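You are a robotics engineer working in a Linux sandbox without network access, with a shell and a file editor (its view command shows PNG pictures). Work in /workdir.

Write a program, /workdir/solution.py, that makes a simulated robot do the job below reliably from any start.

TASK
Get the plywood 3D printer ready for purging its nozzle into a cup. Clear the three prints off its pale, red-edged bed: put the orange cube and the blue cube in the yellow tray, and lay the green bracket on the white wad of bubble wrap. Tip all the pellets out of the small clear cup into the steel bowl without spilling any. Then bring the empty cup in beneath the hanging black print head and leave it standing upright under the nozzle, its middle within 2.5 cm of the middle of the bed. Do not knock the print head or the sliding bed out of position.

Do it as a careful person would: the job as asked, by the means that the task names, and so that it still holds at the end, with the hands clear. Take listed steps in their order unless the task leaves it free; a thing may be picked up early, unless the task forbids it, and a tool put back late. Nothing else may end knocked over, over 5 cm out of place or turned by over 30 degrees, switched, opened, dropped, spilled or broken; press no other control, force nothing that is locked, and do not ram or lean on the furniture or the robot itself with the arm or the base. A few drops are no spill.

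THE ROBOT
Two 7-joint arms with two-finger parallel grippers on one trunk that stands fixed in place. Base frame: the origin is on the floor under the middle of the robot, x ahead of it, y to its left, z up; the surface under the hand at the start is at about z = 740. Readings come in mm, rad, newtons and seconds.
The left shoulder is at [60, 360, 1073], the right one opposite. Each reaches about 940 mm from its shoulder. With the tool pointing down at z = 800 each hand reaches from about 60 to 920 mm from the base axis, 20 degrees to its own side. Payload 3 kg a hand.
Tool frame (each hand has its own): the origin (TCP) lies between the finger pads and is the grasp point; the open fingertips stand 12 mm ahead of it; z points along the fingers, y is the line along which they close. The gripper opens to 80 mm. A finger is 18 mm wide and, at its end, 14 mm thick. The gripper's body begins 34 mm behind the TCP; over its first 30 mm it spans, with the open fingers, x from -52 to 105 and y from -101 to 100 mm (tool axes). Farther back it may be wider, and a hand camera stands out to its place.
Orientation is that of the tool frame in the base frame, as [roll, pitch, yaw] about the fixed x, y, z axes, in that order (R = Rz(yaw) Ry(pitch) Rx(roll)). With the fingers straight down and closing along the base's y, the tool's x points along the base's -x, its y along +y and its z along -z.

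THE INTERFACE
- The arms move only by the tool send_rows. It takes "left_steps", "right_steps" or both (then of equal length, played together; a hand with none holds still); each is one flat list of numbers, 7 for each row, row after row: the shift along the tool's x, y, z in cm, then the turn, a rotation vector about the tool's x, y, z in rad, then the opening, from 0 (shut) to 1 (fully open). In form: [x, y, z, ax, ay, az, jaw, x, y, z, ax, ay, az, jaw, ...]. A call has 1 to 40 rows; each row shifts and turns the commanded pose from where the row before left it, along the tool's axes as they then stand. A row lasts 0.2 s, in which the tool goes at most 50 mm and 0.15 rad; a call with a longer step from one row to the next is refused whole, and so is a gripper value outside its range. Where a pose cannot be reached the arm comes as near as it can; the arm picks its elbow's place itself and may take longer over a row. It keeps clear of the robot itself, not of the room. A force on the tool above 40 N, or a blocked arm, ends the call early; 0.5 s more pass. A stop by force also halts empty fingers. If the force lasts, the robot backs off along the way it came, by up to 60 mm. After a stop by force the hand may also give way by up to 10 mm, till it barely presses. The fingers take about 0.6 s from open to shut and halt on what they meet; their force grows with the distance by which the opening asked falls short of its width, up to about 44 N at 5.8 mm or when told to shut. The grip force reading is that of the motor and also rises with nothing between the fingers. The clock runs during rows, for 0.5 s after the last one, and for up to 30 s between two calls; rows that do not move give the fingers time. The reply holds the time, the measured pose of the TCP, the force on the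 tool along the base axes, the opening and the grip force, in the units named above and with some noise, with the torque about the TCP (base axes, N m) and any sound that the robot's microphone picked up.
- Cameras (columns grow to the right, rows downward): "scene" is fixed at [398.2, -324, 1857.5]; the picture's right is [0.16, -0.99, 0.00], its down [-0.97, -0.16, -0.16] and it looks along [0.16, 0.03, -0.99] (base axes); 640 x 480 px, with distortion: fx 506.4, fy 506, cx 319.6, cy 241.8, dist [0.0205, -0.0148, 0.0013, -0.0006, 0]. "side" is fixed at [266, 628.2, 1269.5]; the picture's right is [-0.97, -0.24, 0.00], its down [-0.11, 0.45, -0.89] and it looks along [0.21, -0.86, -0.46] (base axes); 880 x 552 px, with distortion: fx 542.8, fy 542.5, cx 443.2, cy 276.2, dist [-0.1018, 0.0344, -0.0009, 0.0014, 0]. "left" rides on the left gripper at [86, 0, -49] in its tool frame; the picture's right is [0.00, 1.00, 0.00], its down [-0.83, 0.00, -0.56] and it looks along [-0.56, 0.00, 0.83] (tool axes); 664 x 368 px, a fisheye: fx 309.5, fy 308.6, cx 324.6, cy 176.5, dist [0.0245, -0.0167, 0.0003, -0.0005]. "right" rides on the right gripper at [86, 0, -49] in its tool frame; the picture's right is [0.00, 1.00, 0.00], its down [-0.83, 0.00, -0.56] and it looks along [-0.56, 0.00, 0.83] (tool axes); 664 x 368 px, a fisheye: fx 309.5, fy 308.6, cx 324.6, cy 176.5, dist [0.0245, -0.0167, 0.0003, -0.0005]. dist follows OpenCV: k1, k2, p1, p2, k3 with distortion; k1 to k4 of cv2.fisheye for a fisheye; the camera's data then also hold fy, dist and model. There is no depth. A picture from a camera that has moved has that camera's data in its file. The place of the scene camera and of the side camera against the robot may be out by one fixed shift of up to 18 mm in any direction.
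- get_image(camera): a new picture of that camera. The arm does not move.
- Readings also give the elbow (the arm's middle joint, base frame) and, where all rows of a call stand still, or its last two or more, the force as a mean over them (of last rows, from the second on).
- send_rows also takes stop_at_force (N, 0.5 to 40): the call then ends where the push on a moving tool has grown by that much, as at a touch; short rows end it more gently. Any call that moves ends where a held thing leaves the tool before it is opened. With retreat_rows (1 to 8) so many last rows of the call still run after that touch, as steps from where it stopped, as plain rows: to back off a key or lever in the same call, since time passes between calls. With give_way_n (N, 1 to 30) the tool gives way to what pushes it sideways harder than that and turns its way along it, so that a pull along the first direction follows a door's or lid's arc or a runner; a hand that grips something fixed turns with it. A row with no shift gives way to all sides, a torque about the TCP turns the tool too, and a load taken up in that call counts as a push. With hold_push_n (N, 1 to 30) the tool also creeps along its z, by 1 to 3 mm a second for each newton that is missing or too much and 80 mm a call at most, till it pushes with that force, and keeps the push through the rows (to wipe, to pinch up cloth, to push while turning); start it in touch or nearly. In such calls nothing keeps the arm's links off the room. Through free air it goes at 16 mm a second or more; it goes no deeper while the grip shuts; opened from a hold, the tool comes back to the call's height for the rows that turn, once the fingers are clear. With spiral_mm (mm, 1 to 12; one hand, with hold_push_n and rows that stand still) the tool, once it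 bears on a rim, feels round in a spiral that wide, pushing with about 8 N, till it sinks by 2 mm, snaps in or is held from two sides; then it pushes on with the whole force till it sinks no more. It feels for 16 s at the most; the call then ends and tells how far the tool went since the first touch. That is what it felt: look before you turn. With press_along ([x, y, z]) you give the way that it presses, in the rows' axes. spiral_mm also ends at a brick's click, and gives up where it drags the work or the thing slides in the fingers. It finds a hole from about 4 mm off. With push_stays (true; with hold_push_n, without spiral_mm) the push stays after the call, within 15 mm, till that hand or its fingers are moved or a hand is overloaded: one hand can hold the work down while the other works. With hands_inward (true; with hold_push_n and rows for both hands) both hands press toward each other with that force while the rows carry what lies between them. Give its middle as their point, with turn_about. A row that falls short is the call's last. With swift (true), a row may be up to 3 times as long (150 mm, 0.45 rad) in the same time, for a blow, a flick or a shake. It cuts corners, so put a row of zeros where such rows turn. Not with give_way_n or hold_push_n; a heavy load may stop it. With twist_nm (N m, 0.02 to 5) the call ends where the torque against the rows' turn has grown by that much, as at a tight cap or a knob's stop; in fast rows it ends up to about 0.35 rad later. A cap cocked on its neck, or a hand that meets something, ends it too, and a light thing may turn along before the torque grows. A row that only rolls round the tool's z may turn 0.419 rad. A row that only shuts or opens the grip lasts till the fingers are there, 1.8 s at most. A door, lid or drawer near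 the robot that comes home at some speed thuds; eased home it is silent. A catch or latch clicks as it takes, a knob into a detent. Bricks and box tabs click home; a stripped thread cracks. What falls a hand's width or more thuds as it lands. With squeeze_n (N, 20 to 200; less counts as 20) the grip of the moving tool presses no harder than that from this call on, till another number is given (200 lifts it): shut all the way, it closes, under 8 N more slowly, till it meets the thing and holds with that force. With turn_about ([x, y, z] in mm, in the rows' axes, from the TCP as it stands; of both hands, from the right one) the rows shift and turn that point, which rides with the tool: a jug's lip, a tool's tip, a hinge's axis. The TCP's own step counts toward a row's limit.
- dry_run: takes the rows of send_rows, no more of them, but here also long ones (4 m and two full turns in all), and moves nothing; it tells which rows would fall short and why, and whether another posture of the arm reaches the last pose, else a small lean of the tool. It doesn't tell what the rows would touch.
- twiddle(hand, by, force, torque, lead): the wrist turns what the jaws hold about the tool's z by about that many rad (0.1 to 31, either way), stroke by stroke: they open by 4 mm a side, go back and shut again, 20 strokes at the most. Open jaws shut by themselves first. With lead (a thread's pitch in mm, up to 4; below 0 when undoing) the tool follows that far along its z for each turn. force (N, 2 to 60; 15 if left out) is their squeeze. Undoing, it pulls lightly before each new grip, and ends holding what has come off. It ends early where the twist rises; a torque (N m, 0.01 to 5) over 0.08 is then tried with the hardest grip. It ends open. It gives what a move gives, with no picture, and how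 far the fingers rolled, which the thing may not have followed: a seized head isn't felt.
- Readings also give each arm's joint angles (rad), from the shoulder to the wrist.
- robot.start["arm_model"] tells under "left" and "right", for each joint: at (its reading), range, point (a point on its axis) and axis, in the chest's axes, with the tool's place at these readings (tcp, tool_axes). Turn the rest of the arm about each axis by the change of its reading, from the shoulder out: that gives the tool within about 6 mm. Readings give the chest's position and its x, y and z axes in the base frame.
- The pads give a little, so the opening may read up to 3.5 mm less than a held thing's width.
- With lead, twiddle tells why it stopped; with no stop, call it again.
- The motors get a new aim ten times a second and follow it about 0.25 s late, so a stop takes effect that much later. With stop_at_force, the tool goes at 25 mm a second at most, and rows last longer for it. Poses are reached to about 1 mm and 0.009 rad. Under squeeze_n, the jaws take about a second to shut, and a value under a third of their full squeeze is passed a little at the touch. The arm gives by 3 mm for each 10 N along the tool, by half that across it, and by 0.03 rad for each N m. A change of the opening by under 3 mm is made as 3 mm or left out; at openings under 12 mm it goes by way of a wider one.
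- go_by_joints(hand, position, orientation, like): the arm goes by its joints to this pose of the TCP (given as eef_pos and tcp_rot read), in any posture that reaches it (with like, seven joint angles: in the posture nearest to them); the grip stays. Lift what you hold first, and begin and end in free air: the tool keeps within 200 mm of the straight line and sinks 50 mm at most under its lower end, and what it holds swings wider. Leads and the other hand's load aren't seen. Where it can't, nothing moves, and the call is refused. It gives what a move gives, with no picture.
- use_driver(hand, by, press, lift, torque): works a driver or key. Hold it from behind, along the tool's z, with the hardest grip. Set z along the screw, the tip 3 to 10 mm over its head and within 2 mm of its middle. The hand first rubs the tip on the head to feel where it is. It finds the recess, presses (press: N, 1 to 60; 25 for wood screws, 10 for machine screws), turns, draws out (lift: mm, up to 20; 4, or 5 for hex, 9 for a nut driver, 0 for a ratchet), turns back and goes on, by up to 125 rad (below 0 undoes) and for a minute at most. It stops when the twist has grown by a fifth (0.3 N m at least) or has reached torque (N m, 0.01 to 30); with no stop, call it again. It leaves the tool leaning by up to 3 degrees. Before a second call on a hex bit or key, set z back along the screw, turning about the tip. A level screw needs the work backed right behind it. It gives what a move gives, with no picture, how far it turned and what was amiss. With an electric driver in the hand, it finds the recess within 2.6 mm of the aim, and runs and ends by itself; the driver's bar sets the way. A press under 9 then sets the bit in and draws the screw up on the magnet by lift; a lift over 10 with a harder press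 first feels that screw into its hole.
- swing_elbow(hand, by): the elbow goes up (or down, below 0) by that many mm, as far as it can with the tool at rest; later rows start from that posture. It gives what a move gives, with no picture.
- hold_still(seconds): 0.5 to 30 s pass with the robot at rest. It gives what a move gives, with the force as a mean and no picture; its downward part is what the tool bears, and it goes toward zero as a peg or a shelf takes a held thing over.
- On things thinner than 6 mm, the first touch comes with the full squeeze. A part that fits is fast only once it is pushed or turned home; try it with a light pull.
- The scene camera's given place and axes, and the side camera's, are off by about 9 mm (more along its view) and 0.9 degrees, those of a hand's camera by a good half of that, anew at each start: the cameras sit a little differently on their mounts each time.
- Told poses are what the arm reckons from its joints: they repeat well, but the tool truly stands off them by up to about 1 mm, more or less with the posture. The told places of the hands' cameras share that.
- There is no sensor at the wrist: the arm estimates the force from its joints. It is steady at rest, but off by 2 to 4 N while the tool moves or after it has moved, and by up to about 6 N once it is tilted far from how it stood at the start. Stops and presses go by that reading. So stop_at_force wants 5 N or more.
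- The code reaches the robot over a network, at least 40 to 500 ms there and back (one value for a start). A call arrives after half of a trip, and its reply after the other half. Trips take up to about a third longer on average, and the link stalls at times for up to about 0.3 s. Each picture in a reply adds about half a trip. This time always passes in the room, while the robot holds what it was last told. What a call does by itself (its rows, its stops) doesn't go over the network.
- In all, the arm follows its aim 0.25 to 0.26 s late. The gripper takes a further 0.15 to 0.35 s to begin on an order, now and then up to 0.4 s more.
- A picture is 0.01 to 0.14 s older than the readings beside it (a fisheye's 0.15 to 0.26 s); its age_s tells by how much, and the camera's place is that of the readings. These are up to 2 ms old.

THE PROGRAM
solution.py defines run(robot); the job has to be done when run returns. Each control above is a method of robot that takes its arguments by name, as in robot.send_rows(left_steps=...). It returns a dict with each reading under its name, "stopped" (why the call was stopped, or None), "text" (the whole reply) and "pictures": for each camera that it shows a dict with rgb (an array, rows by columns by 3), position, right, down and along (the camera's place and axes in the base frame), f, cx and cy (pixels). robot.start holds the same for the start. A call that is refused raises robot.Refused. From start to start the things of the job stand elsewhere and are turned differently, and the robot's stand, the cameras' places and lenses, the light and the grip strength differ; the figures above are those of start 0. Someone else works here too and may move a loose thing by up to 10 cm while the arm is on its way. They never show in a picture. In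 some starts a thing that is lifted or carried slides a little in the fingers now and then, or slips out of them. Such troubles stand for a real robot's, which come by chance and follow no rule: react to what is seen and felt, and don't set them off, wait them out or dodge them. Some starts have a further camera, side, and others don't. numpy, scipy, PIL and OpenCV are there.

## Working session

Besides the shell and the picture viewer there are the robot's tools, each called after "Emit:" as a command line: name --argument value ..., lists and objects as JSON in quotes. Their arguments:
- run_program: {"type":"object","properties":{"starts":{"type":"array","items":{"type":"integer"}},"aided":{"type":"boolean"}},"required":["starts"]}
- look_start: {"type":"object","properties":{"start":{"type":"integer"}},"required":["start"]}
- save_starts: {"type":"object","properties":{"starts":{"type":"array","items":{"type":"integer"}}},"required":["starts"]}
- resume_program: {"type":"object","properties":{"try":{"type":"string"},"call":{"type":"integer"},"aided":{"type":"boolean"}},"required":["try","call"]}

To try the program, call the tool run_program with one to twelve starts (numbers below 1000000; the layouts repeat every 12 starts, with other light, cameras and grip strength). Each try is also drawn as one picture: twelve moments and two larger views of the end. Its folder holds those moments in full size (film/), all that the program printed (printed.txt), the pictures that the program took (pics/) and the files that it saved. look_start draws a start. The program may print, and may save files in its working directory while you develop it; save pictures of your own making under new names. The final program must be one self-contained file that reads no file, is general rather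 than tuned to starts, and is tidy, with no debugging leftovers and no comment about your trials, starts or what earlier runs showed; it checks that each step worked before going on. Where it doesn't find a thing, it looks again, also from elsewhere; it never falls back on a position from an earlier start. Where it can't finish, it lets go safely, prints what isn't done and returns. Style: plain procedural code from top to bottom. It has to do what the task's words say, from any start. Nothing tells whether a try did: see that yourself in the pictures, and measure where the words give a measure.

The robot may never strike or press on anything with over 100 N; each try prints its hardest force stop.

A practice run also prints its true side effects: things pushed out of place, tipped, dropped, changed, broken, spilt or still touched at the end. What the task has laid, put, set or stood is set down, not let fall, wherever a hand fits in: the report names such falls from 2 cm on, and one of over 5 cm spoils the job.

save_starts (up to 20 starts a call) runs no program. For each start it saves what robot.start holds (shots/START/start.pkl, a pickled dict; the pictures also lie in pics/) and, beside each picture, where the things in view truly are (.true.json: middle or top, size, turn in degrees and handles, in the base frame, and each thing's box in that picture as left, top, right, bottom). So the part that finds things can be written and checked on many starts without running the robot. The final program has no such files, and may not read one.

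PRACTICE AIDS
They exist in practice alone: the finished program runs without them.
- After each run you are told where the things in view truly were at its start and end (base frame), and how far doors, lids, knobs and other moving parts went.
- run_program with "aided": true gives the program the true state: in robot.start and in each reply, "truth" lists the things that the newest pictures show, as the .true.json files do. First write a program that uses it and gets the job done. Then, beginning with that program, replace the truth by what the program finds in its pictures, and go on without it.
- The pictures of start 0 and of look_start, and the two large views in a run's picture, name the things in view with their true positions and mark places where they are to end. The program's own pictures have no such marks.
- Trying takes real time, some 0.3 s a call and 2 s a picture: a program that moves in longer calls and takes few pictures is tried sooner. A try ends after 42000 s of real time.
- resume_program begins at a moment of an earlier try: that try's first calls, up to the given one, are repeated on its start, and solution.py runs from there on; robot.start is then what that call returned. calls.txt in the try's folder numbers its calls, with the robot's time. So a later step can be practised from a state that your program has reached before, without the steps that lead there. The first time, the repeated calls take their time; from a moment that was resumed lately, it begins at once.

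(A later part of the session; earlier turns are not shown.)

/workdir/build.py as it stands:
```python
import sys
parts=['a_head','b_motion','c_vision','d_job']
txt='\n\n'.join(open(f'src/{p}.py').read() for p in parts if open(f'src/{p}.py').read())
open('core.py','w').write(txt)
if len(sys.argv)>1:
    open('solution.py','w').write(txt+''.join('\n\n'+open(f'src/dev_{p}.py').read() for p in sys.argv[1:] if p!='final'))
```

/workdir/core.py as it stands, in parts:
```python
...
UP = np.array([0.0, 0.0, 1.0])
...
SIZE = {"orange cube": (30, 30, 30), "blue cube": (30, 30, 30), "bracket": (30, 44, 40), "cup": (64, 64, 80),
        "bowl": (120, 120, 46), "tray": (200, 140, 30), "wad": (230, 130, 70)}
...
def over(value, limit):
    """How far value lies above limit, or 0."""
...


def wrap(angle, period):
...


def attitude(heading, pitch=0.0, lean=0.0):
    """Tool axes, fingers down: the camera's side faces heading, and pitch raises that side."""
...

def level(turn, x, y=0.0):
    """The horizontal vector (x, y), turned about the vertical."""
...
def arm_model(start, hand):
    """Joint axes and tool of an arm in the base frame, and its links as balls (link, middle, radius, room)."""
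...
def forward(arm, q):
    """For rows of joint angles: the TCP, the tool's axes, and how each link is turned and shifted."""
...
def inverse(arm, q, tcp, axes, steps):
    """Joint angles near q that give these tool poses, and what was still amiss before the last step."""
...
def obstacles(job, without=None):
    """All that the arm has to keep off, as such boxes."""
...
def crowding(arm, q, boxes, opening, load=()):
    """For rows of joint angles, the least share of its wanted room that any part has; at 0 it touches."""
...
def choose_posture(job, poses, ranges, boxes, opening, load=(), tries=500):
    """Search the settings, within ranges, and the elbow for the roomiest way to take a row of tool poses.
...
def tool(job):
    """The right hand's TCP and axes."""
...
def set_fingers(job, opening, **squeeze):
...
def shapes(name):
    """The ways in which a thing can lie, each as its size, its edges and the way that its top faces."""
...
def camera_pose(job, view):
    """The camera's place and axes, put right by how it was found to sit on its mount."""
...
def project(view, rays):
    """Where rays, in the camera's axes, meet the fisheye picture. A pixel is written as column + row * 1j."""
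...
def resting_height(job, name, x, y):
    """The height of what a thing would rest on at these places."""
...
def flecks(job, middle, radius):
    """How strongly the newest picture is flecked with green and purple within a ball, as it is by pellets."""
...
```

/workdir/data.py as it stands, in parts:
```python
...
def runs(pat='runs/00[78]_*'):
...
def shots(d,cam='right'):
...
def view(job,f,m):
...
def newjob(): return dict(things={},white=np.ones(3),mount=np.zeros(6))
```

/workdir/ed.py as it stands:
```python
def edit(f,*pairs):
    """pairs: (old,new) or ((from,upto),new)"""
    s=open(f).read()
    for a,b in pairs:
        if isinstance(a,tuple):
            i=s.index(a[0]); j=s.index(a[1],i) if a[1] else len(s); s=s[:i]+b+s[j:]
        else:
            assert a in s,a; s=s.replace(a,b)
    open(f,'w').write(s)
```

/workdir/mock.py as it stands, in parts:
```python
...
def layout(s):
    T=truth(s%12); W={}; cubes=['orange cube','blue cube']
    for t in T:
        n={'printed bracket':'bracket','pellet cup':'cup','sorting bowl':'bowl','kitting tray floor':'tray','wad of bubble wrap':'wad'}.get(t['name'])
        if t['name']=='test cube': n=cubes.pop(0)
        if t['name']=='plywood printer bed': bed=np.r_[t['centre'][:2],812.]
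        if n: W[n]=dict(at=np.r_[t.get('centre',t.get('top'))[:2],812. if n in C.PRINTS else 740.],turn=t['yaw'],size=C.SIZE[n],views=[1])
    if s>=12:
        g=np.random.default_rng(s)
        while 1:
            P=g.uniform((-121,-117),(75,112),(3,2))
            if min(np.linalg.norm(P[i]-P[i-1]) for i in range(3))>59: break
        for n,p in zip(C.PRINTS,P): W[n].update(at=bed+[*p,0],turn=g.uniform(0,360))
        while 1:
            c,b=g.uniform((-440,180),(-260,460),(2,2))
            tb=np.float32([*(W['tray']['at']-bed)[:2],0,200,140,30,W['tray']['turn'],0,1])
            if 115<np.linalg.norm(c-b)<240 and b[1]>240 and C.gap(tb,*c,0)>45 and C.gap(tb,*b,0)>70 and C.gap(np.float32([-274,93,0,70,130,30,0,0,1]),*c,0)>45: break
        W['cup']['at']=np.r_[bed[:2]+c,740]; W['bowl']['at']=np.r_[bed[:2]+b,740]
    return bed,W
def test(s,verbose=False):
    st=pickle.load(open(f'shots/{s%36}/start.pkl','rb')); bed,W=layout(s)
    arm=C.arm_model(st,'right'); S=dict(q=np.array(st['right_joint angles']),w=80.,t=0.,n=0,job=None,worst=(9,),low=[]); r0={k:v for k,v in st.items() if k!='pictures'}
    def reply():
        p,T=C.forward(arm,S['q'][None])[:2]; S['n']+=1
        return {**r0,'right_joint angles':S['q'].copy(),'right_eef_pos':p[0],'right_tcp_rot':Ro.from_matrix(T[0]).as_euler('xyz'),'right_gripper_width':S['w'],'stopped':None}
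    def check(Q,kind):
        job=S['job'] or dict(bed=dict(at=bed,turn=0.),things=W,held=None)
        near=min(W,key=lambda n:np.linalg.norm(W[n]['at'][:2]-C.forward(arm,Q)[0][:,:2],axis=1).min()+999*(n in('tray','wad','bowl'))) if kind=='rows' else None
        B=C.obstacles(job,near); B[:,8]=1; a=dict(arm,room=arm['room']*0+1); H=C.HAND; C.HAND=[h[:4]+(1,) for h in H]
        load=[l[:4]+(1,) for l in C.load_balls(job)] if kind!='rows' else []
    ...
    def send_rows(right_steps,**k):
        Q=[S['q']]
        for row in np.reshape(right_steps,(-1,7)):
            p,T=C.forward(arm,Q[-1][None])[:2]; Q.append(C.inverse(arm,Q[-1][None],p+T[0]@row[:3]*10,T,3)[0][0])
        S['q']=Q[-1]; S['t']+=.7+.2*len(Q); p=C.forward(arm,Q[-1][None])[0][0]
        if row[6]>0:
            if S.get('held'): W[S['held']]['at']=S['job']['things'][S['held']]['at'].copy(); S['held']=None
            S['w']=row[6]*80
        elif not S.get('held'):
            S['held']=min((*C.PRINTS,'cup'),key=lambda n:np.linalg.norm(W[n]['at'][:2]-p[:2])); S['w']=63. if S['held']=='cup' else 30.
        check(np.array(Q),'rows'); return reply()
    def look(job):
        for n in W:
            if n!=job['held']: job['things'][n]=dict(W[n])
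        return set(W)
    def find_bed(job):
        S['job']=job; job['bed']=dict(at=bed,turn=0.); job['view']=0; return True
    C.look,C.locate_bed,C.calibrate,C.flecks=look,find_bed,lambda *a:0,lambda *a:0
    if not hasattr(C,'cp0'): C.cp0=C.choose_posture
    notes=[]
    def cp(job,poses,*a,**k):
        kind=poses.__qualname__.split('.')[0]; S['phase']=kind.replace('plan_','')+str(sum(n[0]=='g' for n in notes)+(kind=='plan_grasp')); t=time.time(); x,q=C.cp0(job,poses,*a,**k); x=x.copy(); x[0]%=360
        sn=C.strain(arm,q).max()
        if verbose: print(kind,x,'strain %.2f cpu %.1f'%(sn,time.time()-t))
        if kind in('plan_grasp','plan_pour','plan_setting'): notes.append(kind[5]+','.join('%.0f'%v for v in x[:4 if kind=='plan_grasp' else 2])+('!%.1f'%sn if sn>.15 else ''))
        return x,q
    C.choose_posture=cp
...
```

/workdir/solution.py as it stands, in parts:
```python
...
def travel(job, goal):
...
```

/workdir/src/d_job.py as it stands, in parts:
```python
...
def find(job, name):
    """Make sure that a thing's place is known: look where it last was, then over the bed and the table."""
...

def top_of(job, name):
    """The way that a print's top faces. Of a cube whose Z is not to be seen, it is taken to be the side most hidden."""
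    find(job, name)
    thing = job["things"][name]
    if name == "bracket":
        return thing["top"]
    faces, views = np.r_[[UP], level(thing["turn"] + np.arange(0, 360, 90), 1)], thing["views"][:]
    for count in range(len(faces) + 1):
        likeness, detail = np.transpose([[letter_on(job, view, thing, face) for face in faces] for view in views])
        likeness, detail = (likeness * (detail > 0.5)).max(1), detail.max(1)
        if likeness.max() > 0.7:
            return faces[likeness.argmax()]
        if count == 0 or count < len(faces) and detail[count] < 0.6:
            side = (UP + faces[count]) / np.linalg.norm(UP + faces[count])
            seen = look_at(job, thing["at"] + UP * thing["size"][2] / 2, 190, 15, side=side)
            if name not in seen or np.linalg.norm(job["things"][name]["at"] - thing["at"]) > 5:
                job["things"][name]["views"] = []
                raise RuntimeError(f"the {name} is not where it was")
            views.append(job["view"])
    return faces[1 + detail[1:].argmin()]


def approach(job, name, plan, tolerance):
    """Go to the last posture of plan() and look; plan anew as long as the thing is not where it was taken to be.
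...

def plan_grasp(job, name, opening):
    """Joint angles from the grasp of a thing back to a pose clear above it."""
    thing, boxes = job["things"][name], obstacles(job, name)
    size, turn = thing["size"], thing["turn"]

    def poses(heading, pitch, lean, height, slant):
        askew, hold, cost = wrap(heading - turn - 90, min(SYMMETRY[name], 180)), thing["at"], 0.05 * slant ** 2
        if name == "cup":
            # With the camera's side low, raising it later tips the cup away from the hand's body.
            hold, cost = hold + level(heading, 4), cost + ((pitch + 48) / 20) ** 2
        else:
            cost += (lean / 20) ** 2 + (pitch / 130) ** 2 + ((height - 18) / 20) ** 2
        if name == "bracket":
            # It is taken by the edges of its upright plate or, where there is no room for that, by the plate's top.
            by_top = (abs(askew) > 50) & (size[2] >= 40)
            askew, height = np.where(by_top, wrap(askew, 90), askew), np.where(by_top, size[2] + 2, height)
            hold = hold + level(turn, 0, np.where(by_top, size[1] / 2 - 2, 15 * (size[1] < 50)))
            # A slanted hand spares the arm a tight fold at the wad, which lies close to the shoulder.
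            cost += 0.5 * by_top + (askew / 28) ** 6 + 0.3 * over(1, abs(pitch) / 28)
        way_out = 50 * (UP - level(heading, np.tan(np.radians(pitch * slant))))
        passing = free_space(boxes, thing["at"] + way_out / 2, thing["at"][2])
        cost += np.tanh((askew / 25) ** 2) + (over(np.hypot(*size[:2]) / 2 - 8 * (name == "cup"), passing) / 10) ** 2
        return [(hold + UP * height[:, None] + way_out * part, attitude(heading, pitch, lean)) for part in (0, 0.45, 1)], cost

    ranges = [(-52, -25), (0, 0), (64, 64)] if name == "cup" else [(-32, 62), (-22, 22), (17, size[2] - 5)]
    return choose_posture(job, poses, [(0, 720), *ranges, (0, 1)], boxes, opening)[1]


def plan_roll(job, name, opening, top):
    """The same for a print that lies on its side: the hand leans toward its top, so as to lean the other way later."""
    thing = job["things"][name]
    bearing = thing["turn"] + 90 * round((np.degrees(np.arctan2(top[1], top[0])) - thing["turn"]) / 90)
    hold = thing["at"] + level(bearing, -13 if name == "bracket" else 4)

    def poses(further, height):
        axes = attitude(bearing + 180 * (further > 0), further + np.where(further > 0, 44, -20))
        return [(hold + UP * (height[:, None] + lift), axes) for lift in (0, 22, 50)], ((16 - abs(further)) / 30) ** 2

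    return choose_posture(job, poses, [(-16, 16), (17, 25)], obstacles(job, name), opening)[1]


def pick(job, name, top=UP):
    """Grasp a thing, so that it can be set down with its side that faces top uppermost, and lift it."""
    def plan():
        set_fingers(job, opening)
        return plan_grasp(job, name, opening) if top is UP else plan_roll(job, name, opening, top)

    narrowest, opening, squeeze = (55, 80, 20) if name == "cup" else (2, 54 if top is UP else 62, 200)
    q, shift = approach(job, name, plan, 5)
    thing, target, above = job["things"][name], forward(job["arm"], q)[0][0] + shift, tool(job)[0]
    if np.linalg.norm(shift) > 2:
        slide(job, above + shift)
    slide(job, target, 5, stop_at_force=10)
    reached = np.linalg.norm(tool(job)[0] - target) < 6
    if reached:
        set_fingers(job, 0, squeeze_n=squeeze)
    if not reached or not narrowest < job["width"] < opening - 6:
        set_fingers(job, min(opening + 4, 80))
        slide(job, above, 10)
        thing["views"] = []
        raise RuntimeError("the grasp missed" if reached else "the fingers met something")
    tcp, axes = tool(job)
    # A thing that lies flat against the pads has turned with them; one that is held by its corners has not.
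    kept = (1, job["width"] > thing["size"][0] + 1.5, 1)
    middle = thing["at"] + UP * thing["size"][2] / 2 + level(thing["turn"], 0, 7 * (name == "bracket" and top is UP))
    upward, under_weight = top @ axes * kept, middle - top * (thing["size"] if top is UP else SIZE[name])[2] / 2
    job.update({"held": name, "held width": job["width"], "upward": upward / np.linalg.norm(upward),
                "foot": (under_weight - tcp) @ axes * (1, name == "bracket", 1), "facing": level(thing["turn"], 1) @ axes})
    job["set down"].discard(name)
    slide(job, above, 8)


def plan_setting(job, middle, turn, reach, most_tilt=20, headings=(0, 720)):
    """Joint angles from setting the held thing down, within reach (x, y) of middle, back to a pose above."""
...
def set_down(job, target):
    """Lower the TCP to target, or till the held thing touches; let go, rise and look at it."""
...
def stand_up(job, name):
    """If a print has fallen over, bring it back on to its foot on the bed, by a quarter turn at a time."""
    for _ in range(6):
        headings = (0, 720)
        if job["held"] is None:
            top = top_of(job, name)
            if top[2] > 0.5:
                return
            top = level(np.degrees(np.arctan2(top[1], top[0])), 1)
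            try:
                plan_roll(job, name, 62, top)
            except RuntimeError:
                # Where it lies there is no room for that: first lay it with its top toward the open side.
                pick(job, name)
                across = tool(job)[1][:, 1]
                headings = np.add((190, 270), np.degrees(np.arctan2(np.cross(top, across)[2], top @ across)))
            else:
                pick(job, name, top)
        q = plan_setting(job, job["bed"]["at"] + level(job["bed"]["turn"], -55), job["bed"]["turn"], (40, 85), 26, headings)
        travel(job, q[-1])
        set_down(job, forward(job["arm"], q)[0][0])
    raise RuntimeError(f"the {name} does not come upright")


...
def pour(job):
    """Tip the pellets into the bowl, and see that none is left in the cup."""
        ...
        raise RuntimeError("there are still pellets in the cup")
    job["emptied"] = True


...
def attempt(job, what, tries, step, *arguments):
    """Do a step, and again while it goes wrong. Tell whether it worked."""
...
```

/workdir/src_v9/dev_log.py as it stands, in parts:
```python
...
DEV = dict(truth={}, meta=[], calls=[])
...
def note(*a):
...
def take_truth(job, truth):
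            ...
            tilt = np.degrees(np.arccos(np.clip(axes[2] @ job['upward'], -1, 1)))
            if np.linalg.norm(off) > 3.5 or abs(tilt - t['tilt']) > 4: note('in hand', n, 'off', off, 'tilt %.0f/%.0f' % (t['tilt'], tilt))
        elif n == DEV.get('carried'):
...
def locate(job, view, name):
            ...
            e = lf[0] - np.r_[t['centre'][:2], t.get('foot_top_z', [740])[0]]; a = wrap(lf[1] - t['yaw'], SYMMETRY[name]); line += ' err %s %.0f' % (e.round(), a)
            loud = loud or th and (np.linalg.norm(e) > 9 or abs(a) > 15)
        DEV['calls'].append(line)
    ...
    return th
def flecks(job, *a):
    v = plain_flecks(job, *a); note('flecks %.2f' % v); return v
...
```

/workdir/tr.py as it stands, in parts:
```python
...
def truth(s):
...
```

```bash
cd /workdir; python3 - <<'E'
from ed import edit
edit('mock.py',
("size=C.SIZE[n],views=[1])","size=C.SIZE[n],views=[],top=C.UP.copy())"),
("    return bed,W\n","""    if os.environ.get('TIP'):
        g=np.random.default_rng(s+1); n='orange cube'; W[n]['top']=[*C.level(W[n]['turn']+90*np.arange(4),1),-C.UP][g.integers(5)]
        size,_,top=C.shapes('bracket')[g.integers(1,5)]; n='bracket'; W[n].update(size=size,top=C.level(W[n]['turn'],*top[:2])+C.UP*top[2])
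    return bed,W
"""),
("if S.get('held'): W[S['held']]['at']=S['job']['things'][S['held']]['at'].copy(); S['held']=None",
"""if S.get('held'):
                w=W[S['held']]; w['at']=S['job']['things'][S['held']]['at'].copy(); w['at'][2]=C.resting_height(S['job'],S['held'],w['at'][:1],w['at'][1:2])[0]; w['views']=[]
                top=T[0]@S['T'].T@w['top']; b=np.degrees(np.arctan2(T[0][1,1],T[0][0,1])); F=np.r_[[C.UP,-C.UP],C.level(b+90*np.arange(4),1)]
                if S['held']=='bracket' and top[2]>.35: w.update(size=C.SIZE['bracket'],top=C.UP.copy(),turn=b)
                elif S['held']=='bracket': w.update(top=top,turn=S['job']['things']['bracket']['turn'])
                else: w.update(top=F[(F@top).argmax()],turn=b)
                S['held']=None"""),
("S['w']=63. if","S['T']=T[0]; S['w']=63. if"),
("            if n!=job['held']: job['things'][n]=dict(W[n])","            job['view']=C.tool(job)[0]+C.tool(job)[1]@C.CAMERA; W[n]['views']=sorted(W[n]['views']+[job['view']],key=lambda e:np.linalg.norm(e-W[n]['at']))[:3]\n            if n!=job['held']: job['things'][n]=dict(W[n])"),
("    if not hasattr(C,'cp0')","    def letter(job,eye,cube,face):\n        r=eye-cube['at']-15*(C.UP+face); return float(face@cube['top']>.9),310*face@r/(r@r)\n    C.letter_on=letter\n    if not hasattr(C,'cp0')"),
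("if kind in('plan_grasp','plan_pour','plan_setting')","if kind=='plan_roll': x[0]=C.wrap(x[0],360)\n        if kind in('plan_grasp','plan_pour','plan_setting','plan_roll')"),
("r0={k:v for k,v in st.items() if k!='pictures'}","r0={k:v for k,v in st.items() if k!='pictures'}"))
E
(TIP=1 timeout 560 python3 mock.py 0 3 > tmp/a.txt 2>&1 &  TIP=1 timeout 560 python3 mock.py 4 7 > tmp/b.txt 2>&1; wait); cat tmp/a.txt tmp/b.txt | cut -c1-700
```

```text
== 0 Done.
  calls 187 sim 326 cpu 16 g311,40,-1,23 s267,-0 r-15,18 r-16,24 s37,-4 g37,24,-0,17 s170,-0 g346,28,-3,22 s325,-2 r0,21 r0,25 s177,9 g177,-29,0,19 s1,1 g56,-48,0,64 p242,0 s152,0 
    []
== 1 Done.
  calls 263 sim 467 cpu 26 r-10,25 r-10,25 s13,-8 g286,22,2,20 s32,1 r-10,25 r-11,25 s280,-8 g191,-14,1,21 s294,-2 g138,-11,0,21 s196,0 g1,53,3,21 s276,-1 r-12,25 r-15,25 s302,-8 g121,-27,1,20 s306,1!0.2 g19,-48,0,64 p241,1!0.2 s139,0 
    [':rows:desk 0.50']
== 2 Righting the orange cube: the orange cube does not come upright.
Righting the orange cube: the orange cube does not come upright.
Righting the orange cube: the orange cube does not come upright.
Done.
  calls 682 sim 1278 cpu 83 g343,33,2,21 s106,-14 g107,-21,-1,19 s214,0 g304,20,-1,18 s45,2 g135,-16,-1,19 s192,-2 g191,-15,0,19 s291,15 g291,11,2,19 s45,6 g315,24,0,20 s100,-8 g190,-11,0,19 s303,11 g122,-14,-0,19 s194,-3 g194,-20,0,21 s280,17 g281,7,-1,18 s11,4 g189,-15,1,19 s88,-2 g178,-14,1,21 s326,14 g147,-17,-0,20 s211,-3 g301,24,1,20 s38,1 g127,-20,-0,21 s343,18 r14,25 r14,25 s169,1 g349,16,-2,19 s104,-8 g106,-17,-2,20 s255,0 g282,45,1,19 s0,-14 g0,55,5,18 s277,-2 r-13,25 r-13,25 s286,-9 g286,30,1,20 s188,2 g97,-48,0,64 p281,3 s146,0 
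    []
== 3 Done.
  calls 201 sim 344 cpu 19 g187,-26,-3,18 s224,0 r-11,25 r-12,25 s297,-6 g119,-22,-1,19 s266,2 g151,-15,1,22 s191,-0 r9,25 r10,25 s193,-2 g14,30,-0,21 s189,-1 g44,-47,0,64 p250,3!0.4 s147,0 
    [':rows:desk 0.03', 'look_at0:go:head 0.52']
== 4 Righting the orange cube: the orange cube does not come upright.
Done.
  calls 423 sim 767 cpu 50 g294,45,-4,18 s25,-0 g202,-21,3,20 s193,-0 g10,14,-2,21 s7,-1 g6,13,-1,18 s9,2 g188,-16,0,22 s190,0 g189,-14,0,20 s190,-2 g189,-19,1,18 s189,-0 g189,-15,-0,18 s191,-2 g189,-15,0,21 s188,-2 g187,-14,-0,18 s189,-1 r-10,25 r-10,25 s318,-8 g321,28,3,21 s352,1 g141,-24,-4,21 s218,0 g58,33,-10,24 s88,-8 r-11,25 r-10,25 s304,-12 g125,-28,-2,20 s7,-1 g48,-47,0,64 p257,2 s146,0 
    ['roll10:rows:thing4 0.32']
== 5 Done.
  calls 172 sim 292 cpu 16 r-11,25 r-11,25 s318,-7 g317,15,0,20 s359,0 g350,37,-6,22 s42,-8 r11,25 r11,25 s154,1 g332,27,-0,20 s187,1 g66,-47,0,64 p259,2 s146,0 
    [':rows:desk 0.52']
== 6 Righting the orange cube: the orange cube does not come upright.
Righting the orange cube: the orange cube does not come upright.
Righting the orange cube: the orange cube does not come upright.
Done.
  calls 553 sim 1006 cpu 71 g9,38,-5,18 s99,-15 r-10,25 r-10,25 s292,-15 g193,-23,3,21 s80,-3 g262,19,1,20 s272,1 g93,-19,0,18 s91,-4 g92,-19,1,19 s89,-4 g270,23,0,23 s271,2 g274,19,1,19 s274,1 g94,-17,-1,19 s91,-6 g92,-23,-2,19 s92,-3 g92,-20,-0,17 s90,-3 g273,22,1,21 s273,1 g274,20,0,21 s269,2 g89,-22,-0,21 s90,-1 g92,-19,-2,20 s91,-6 g273,20,3,22 s273,3 g273,20,-1,20 s270,2 g270,20,0,22 s269,3 g91,-23,-0,17 s241,-2 g140,-23,1,19 s180,0 r-15,25 r-15,24 s23,-7 g23,27,-0,18 s185,2 g356,-47,0,64 p261,1 s146,0 
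    [':rows:desk 0.19', 'grasp1:rows:wire1 0.40', 'grasp1:rows:wire1 0.49', 'grasp1:rows:wire1 0.40', 'setting20:rows:thing6 0.53', 'setting20:rows:thing6 0.53', 'setting20:rows:thing6 0.53']
== 7 Done.
  calls 221 sim 383 cpu 27 g170,-25,2,19 s270,6 r-11,25 r-11,25 s319,-7 g321,20,-0,18 s40,-0 g324,43,2,18 s342,-14 g26,55,9,25 s36,-3 r-10,25 r-11,25 s290,-11 g287,30,1,19 s187,2 g113,-48,0,64 p254,0!0.2 s150,0 
    [':rows:desk 0.44']
```

```bash
cd /workdir; python3 - <<'E'
from ed import edit
edit('src/d_job.py',
(('def top_of(job','    faces, views ='),'''def sides_to_raise(job, name):
    """The side that a fallen print has its top on, if any; all sides of a cube whose Z is hidden, the least seen first."""
    find(job, name)
    thing = job["things"][name]
    if name == "bracket":
        return [side_toward(thing, thing["top"])] if thing["top"][2] < 0.5 else []
'''),
('            return faces[likeness.argmax()]','            return [faces[likeness.argmax()]] if likeness.argmax() else []'),
('    return faces[1 + detail[1:].argmin()]\n','''    return list(faces[1 + np.argsort(detail[1:])])


def side_toward(thing, way):
    """The normal of that side of a thing which faces most nearly this way."""
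    return max(level(thing["turn"] + np.arange(0, 360, 90), 1), key=way.dot)
'''),
(('def plan_roll(','def pick('),'''def plan_roll(job, name, side):
    """The same for a print that is to come up with this side: the hand leans toward it, to lean the other way later."""
    thing = job["things"][name]
    side = side_toward(thing, side)
    hold, bearing = thing["at"] + side * (-13 if name == "bracket" else 4), np.degrees(np.arctan2(side[1], side[0]))

    def poses(further, height):
        axes = attitude(bearing + 180 * (further > 0), further + np.where(further > 0, 44, -20))
        cost = ((16 - abs(further)) / 30) ** 2 + ((height - 18) / 20) ** 2
        return [(hold + UP * (height[:, None] + lift), axes) for lift in (0, 22, 50)], cost

    return choose_posture(job, poses, [(-16, 16), (17, 23)], obstacles(job, name), opening_for(thing))[1]


def can_roll(job, name, side):
    try:
        plan_roll(job, name, side)
    except RuntimeError:
        return False
    return True


'''),
('def plan_grasp(job, name, opening):','''def opening_for(thing):
    return min(thing["size"][0] + 24, 80)


def plan_grasp(job, name):'''),
('(0, 1)], boxes, opening)[1]','(0, 1)], boxes, opening_for(thing))[1]'),
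(('def pick(job, name, top=UP):','    q, shift = approach(job, name, plan, 5)'),'''def pick(job, name, side=None):
    """Grasp a thing and lift it. If a side is given, it is to be set down with that side up."""
    def plan():
        set_fingers(job, opening_for(job["things"][name]))
        return plan_grasp(job, name) if side is None else plan_roll(job, name, side)

    narrowest, squeeze = (55, 20) if name == "cup" else (2, 200)
'''),
('< opening - 6:','< opening_for(thing) - 6:'),('min(opening + 4, 80)','min(opening_for(thing) + 4, 80)'),
(('    middle = thing["at"] + UP * thing["size"][2] / 2 + level','    job.update({"held": name'),'''    top, under_weight = UP, thing["at"] + level(thing["turn"], 0, 7 * (name == "bracket"))
    if side is not None:
        top = side_toward(thing, side)
        under_weight = thing["at"] + (UP * thing["size"][2] - top * SIZE[name][2]) / 2
    upward = top @ axes * kept
'''),
(('            top = top_of(job, name)','        q = plan_setting(job, job["bed"]["at"] + level(job["bed"]["turn"], -55)'),'''            sides = sides_to_raise(job, name)
            if not sides:
                return
            side = next((side for side in sides if can_roll(job, name, side)), None)
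            pick(job, name, side)
            if side is None:  # there is no room to roll it where it lay: put it with that side toward the open front
                across = tool(job)[1][:, 1]
                headings = np.add((200, 280), np.degrees(np.arctan2(np.cross(sides[0], across)[2], sides[0] @ across)))
'''))
E
python3 build.py; (TIP=1 timeout 560 python3 mock.py 0 7 > tmp/a.txt 2>&1 &  TIP=1 timeout 560 python3 mock.py 8 15 > tmp/b.txt 2>&1; wait); cat tmp/a.txt tmp/b.txt | sed -E 's/ ([gsrp])-?[0-9][-0-9,]*/ \1/g' | cut -c1-400
```

```text
== 0 Done.
  calls 174 sim 302 cpu 14 g s r r s g s g s r r s g s g p s 
    ['setting4:go:console 0.50', 'setting4:rows:console 0.50', 'setting4:rows:thing6 0.50', 'setting4:rows:thing6 0.50', 'setting4:rows:thing6 0.50', 'setting4:rows:console 0.50', 'look_at4:go:console 0.50']
== 1 Done.
  calls 248 sim 436 cpu 27 r r s g s r r s g s g s g s r r s g s g p s 
    [':rows:desk 0.50', 'roll0:rows:muffs 0.21', 'roll0:rows:muffs 0.21', 'roll0:rows:muffs 0.21', 'grasp4:rows:wire1 0.32', 'grasp4:rows:desk 0.45', 'grasp4:rows:wire1 0.32', 'setting5:rows:thing6 0.48', 'setting5:rows:thing6 0.48', 'setting5:rows:thing6 0.48']
== 2 Done.
  calls 259 sim 466 cpu 30 r r s g s r r s g s g s g s r r s g s g p s 
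    []
== 3 Done.
  calls 203 sim 350 cpu 19 g s r r s g s g s r r s g s g p!0.4 s 
    [':rows:desk 0.03']
== 4 Done.
  calls 310 sim 554 cpu 35 g s g s g s g s r r s g s g s g s r r s g s r r s g s g p s 
    ['setting9:rows:thing6 0.52', 'setting9:rows:thing6 0.52', 'setting9:rows:thing6 0.52']
== 5 Done.
  calls 183 sim 320 cpu 14 r r s g s g s r r s g s g p s 
    [':rows:desk 0.52']
== 6 Done.
  calls 239 sim 423 cpu 30 g s r r s g s r r s g s g s r r s g s g p s 
    [':rows:desk 0.19', 'look_at0:go:wire1 0.54', 'look_at0:go:wire1 0.54', 'grasp1:rows:wire1 0.39', 'grasp1:rows:wire1 0.47', 'grasp1:rows:wire1 0.39', 'setting2:go:bar 0.46', 'setting2:rows:bar 0.46', 'setting2:rows:head 0.52', 'setting2:rows:bar 0.46', 'roll2:rows:bar 0.46', 'roll2:go:bar 0.46', 'pour6:go:thing8 0.47', 'pour6:go:thing8 0.45']
== 7 Done.
  calls 252 sim 423 cpu 29 g s r r s g s g s g s r r s g s g p s 
    [':rows:desk 0.44', 'setting4:go:sideL 0.16', 'setting5:rows:thing6 0.51', 'setting5:rows:thing6 0.51', 'setting5:rows:thing6 0.51']
== 8 Done.
  calls 165 sim 284 cpu 14 r!0.2 r!0.2 s g s g s r r s g s g p s 
    []
== 9 Done.
  calls 191 sim 331 cpu 17 g s r r s g s g s r r s g s g p s 
    ['roll1:rows:thing5 0.36', 'roll1:rows:thing5 0.36', 'roll1:rows:thing5 0.36', 'pour5:go:carton 0.47', 'pour5:go:carton 0.47']
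== 10 Righting the orange cube: the orange cube does not come upright.
Done.
  calls 264 sim 465 cpu 32 g s g s g s g s g s r r s g s g s r r s g s g p s 
    ['roll5:rows:thing5 0.53']
== 11 Done.
  calls 200 sim 341 cpu 19 g s r r s g s g s r r s g s g p!0.2 s 
    []
== 12 Done.
  calls 244 sim 415 cpu 30 r r s g s r r s g s g s r r s g s g p s 
    [':rows:desk 0.27', 'look_at0:go:sideR 0.50', 'roll0:rows:sideR 0.50', 'roll0:go:sideR 0.50', 'roll1:rows:thing5 0.42', 'roll1:rows:thing5 0.42', 'roll1:rows:thing5 0.42', 'setting4:rows:thing6 0.49', 'setting4:rows:thing6 0.49', 'setting4:rows:thing6 0.49']
== 13 Done.
  calls 195 sim 340 cpu 18 g s r r s g s g s r r s g s g p!0.5 s 
    [':rows:desk 0.00', 'pour5:go:carton 0.55']
== 14 Done.
  calls 266 sim 468 cpu 30 g s r r s g s r r s g s g s g s r r s g s g p s 
    ['setting5:go:wire2 0.50']
== 15 Done.
  calls 236 sim 401 cpu 20 g s r r s g s g s g s r r s g s g p!0.3 s 
    ['grasp4:go:head 0.21', 'grasp4:rows:sideL 0.15', 'grasp4:rows:sideL 0.15', 'grasp4:rows:sideL 0.15', 'setting4:go:head 0.21']
```

```bash
cd /workdir; python3 - <<'E'
from ed import edit
edit('src/d_job.py',('np.add((200, 280),','np.add((230, 290),'),('level(job["bed"]["turn"], -55), job["bed"]["turn"], (40, 85), 26','level(job["bed"]["turn"], -70), job["bed"]["turn"], (20, 80), 26'))
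E
python3 build.py; cat > m2.py <<'E'
import pickle,numpy as np,core as C,mock
np.set_printoptions(suppress=True,precision=2,linewidth=200)
for s in range(40):
    st=pickle.load(open(f'shots/{s}/start.pkl','rb')); bed,W=mock.layout(s%12); arm=C.arm_model(st,'right'); q=np.array(st['right_joint angles'])[None]
    b=[t for t in mock.truth(s) if 'bed' in t['name']]; bed=np.r_[b[0]['centre'][:2],812.] if b else bed
    tcp,T=C.forward(arm,q)[:2]; tcp=tcp[0]; inward=C.over(-300,tcp[1]); tg=np.array([np.clip(tcp[0]+inward/4,410,max(tcp[0],510)),tcp[1]+inward,tcp[2]]); Q=[q]
    for p in np.linspace(tcp,tg,15)[1:]: Q.append(C.inverse(arm,Q[-1],p,T,3)[0])
    g=C.inverse(arm,Q[-1],np.array([420,-260,1120]),C.attitude(180),8)[0]; Q=np.r_[np.concatenate(Q),np.linspace(Q[-1][0],g[0],8)]
    B=C.obstacles(dict(bed=dict(at=bed,turn=0.),things={},held=None)); c=C.crowding(arm,Q,B,80)
    if c.min()<.6: print(s,bed[:2],tcp.round(),'first %.2f min %.2f at %d'%(c[0],c.min(),c.argmin()))
E
python3 m2.py
```

```text
1 [ 695. -455.] [ 269. -405. 1119.] first 0.50 min 0.50 at 0
3 [ 745. -455.] [ 344. -442. 1102.] first 0.03 min 0.03 at 0
5 [ 745. -405.] [ 330. -355. 1139.] first 0.52 min 0.52 at 0
6 [ 745. -405.] [ 425. -401. 1136.] first 0.19 min 0.19 at 0
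7 [ 745. -405.] [ 323. -361. 1109.] first 0.44 min 0.44 at 0
12 [ 795. -455.] [ 354. -433. 1080.] first 0.27 min 0.27 at 0
13 [ 695. -455.] [ 400. -528. 1121.] first 0.00 min 0.00 at 0
17 [ 745. -405.] [ 355. -410. 1146.] first 0.21 min 0.21 at 0
19 [ 745. -405.] [ 292. -386. 1144.] first 0.51 min 0.51 at 0
24 [ 795. -455.] [ 359. -429. 1063.] first 0.35 min 0.35 at 0
26 [ 745. -405.] [ 332. -354. 1088.] first 0.50 min 0.50 at 0
27 [ 745. -455.] [ 297. -446. 1134.] first -0.09 min -0.09 at 0
28 [ 745. -405.] [ 308. -374. 1079.] first 0.30 min 0.27 at 2
30 [ 745. -405.] [ 308. -375. 1073.] first 0.28 min 0.25 at 2
31 [ 745. -405.] [ 312. -372. 1063.] first 0.52 min 0.50 at 2
34 [ 745. -405.] [ 317. -368. 1077.] first 0.45 min 0.44 at 1
39 [ 745. -455.] [ 291. -427. 1094.] first 0.48 min 0.48 at 0
```

```bash
cd /workdir; cat > v8.py <<'E'
import sys,cv2,numpy as np,pickle,data as D,core as C
tiles=[]
for d in D.runs(sys.argv[1]):
    M=pickle.load(open(d+'/meta.pkl','rb'))
    job=D.newjob(); job['mount']=M['mount'] if M.get('mount') is not None and d>'runs/009' else pickle.load(open('tmp/cal.pkl','rb'))[d]['mount']; L=[]; first=True
    for f,m in D.shots(d):
        if m['held']!='cup' : continue
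        job['view']=D.view(job,f,m); at=m['things']['bowl']['at']
        L.append('%s%.2f'%('*'*m['poured'],C.flecks(job,at+C.UP*8,30)))
        if m['poured'] and first:
            first=False; eye,ax=C.camera_pose(job,job['view']); im=cv2.imread(f); p=C.project(job['view'],((at+C.UP*8-eye)@ax)[None])[0]; cv2.circle(im,(int(p.real),int(p.imag)),int(30*310/np.linalg.norm(at-eye)),(0,0,255)); tiles.append(cv2.resize(im,None,fx=.66,fy=.66))
    print(d,L)
tiles=tiles[-9:]
while len(tiles)%3: tiles.append(tiles[0]*0)
cv2.imwrite('tmp/m.png',np.vstack([np.hstack(tiles[i:i+3]) for i in range(0,len(tiles),3)]))
E
python3 v8.py 'runs/00[89]_*'
```

```text
runs/008_start13 ['1.41', '*8.61']
runs/008_start14 []
runs/008_start15 ['1.58', '*10.25']
runs/008_start17 ['2.09', '*10.35']
runs/008_start18 ['2.49', '*10.28']
runs/008_start19 []
runs/008_start21 ['1.46', '*9.53']
runs/008_start23 []
runs/009_start4 ['2.29', '*8.74']
runs/009_start14 ['2.08', '*8.17']
runs/009_start19 ['2.67', '*10.95']
runs/009_start23 ['2.31', '*10.29']
```

View /workdir/tmp/m.png

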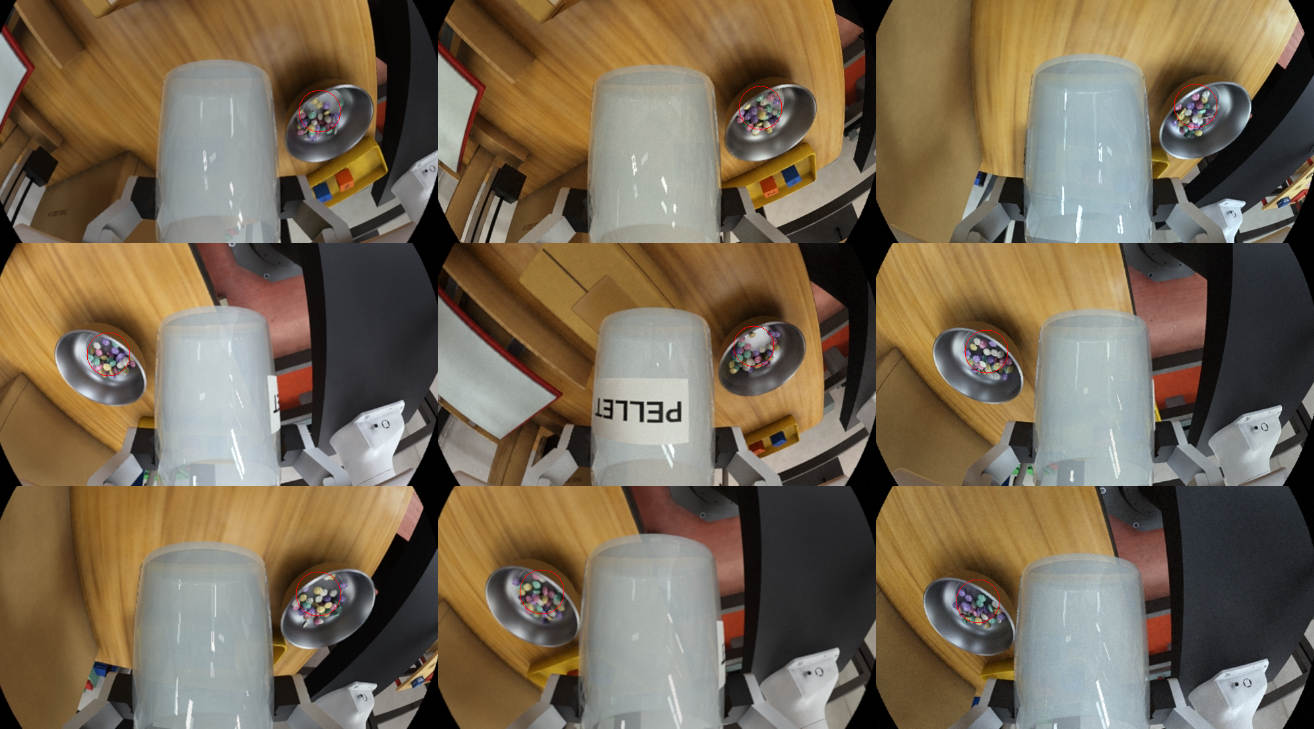

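```bash
cd /workdir; python3 - <<'E'
from ed import edit
edit('src/d_job.py',('''    job["emptied"] = True
''','''    if flecks(job, job["things"]["bowl"]["at"] + UP * 8, 30) < 4:
        raise RuntimeError("no pellets are to be seen in the bowl")
    job["emptied"] = True
'''))
edit('mock.py',('lambda *a:0,lambda *a:0','lambda *a:0,lambda j,m,r:9*(r>25)'))
edit('src/dev_log.py',('def flecks(job, *a):','''plain_sides = sides_to_raise
def sides_to_raise(job, name):
    s = plain_sides(job, name); tilt = DEV['truth'].get(name, {}).get('tilt', 0)
    if s or tilt > 20: note('sides', name, np.array(s).round(1).tolist(), np.array(job['things'][name]['size']), 'true tilt', tilt)
    return s
def flecks(job, *a):'''),("or abs(tilt - t['tilt']) > 4: note","or 4 < abs(tilt - t['tilt']) < 45: note"),
("loud = loud or th and (np.linalg.norm(e) > 9 or abs(a) > 15)","loud = loud or th and DEV['n'] > 16 and (np.linalg.norm(e) > 9 or abs(a) > 15 and t.get('tilt', 0) < 20)"))
edit('build.py',("    open('solution.py'","    if 'final' in sys.argv: txt=''.join(l for l in txt.splitlines(True) if '# DEV' not in l)\n    open('solution.py'"))
E
cat > src/dev_tip.py <<'E'
plain_find_things = find_things
def tip(job, name, own_axis, angle):
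    pick(job, name); axes = tool(job)[1]; size = job['things'][name]['size']; middle = job['foot'] + job['upward'] * size[2] / 2
    job['upward'] = Rotation.from_rotvec(level(job['things'][name]['turn'] + own_axis, angle) @ axes, True).apply(job['upward']); job['foot'] = middle - job['upward'] * size[2] * 0.85
    q = plan_setting(job, job['bed']['at'] + level(0, -50), 0, (30, 70), 3); travel(job, q[-1]); set_down(job, forward(job['arm'], q)[0][0])
def find_things(job):
    plain_find_things(job); k = int(abs(job['robot'].start['right_eef_pos'][0]) * 10) % 4; print('mode', k)
    attempt(job, 'TIP', 1, tip, 'orange cube', 90 * k, 55)
    attempt(job, 'TIP', 1, tip, 'bracket', 90 * k, 58 + 20 * (k == 2))
def pour(job): raise SystemExit
plain_steps = do_steps
def do_steps(job):
    try: plain_steps(job)
    except SystemExit: pass
def undone(job): return []
E
python3 build.py log tip; python3 - <<'E'
import pickle
print([(s,int(abs(pickle.load(open(f'/workdir/shots/{s}/start.pkl','rb'))['right_eef_pos'][0])*10)%4) for s in range(12)])
E
```

```text
[(0, 0), (1, 3), (2, 2), (3, 0), (4, 0), (5, 2), (6, 0), (7, 1), (8, 1), (9, 1), (10, 0), (11, 3)]
```

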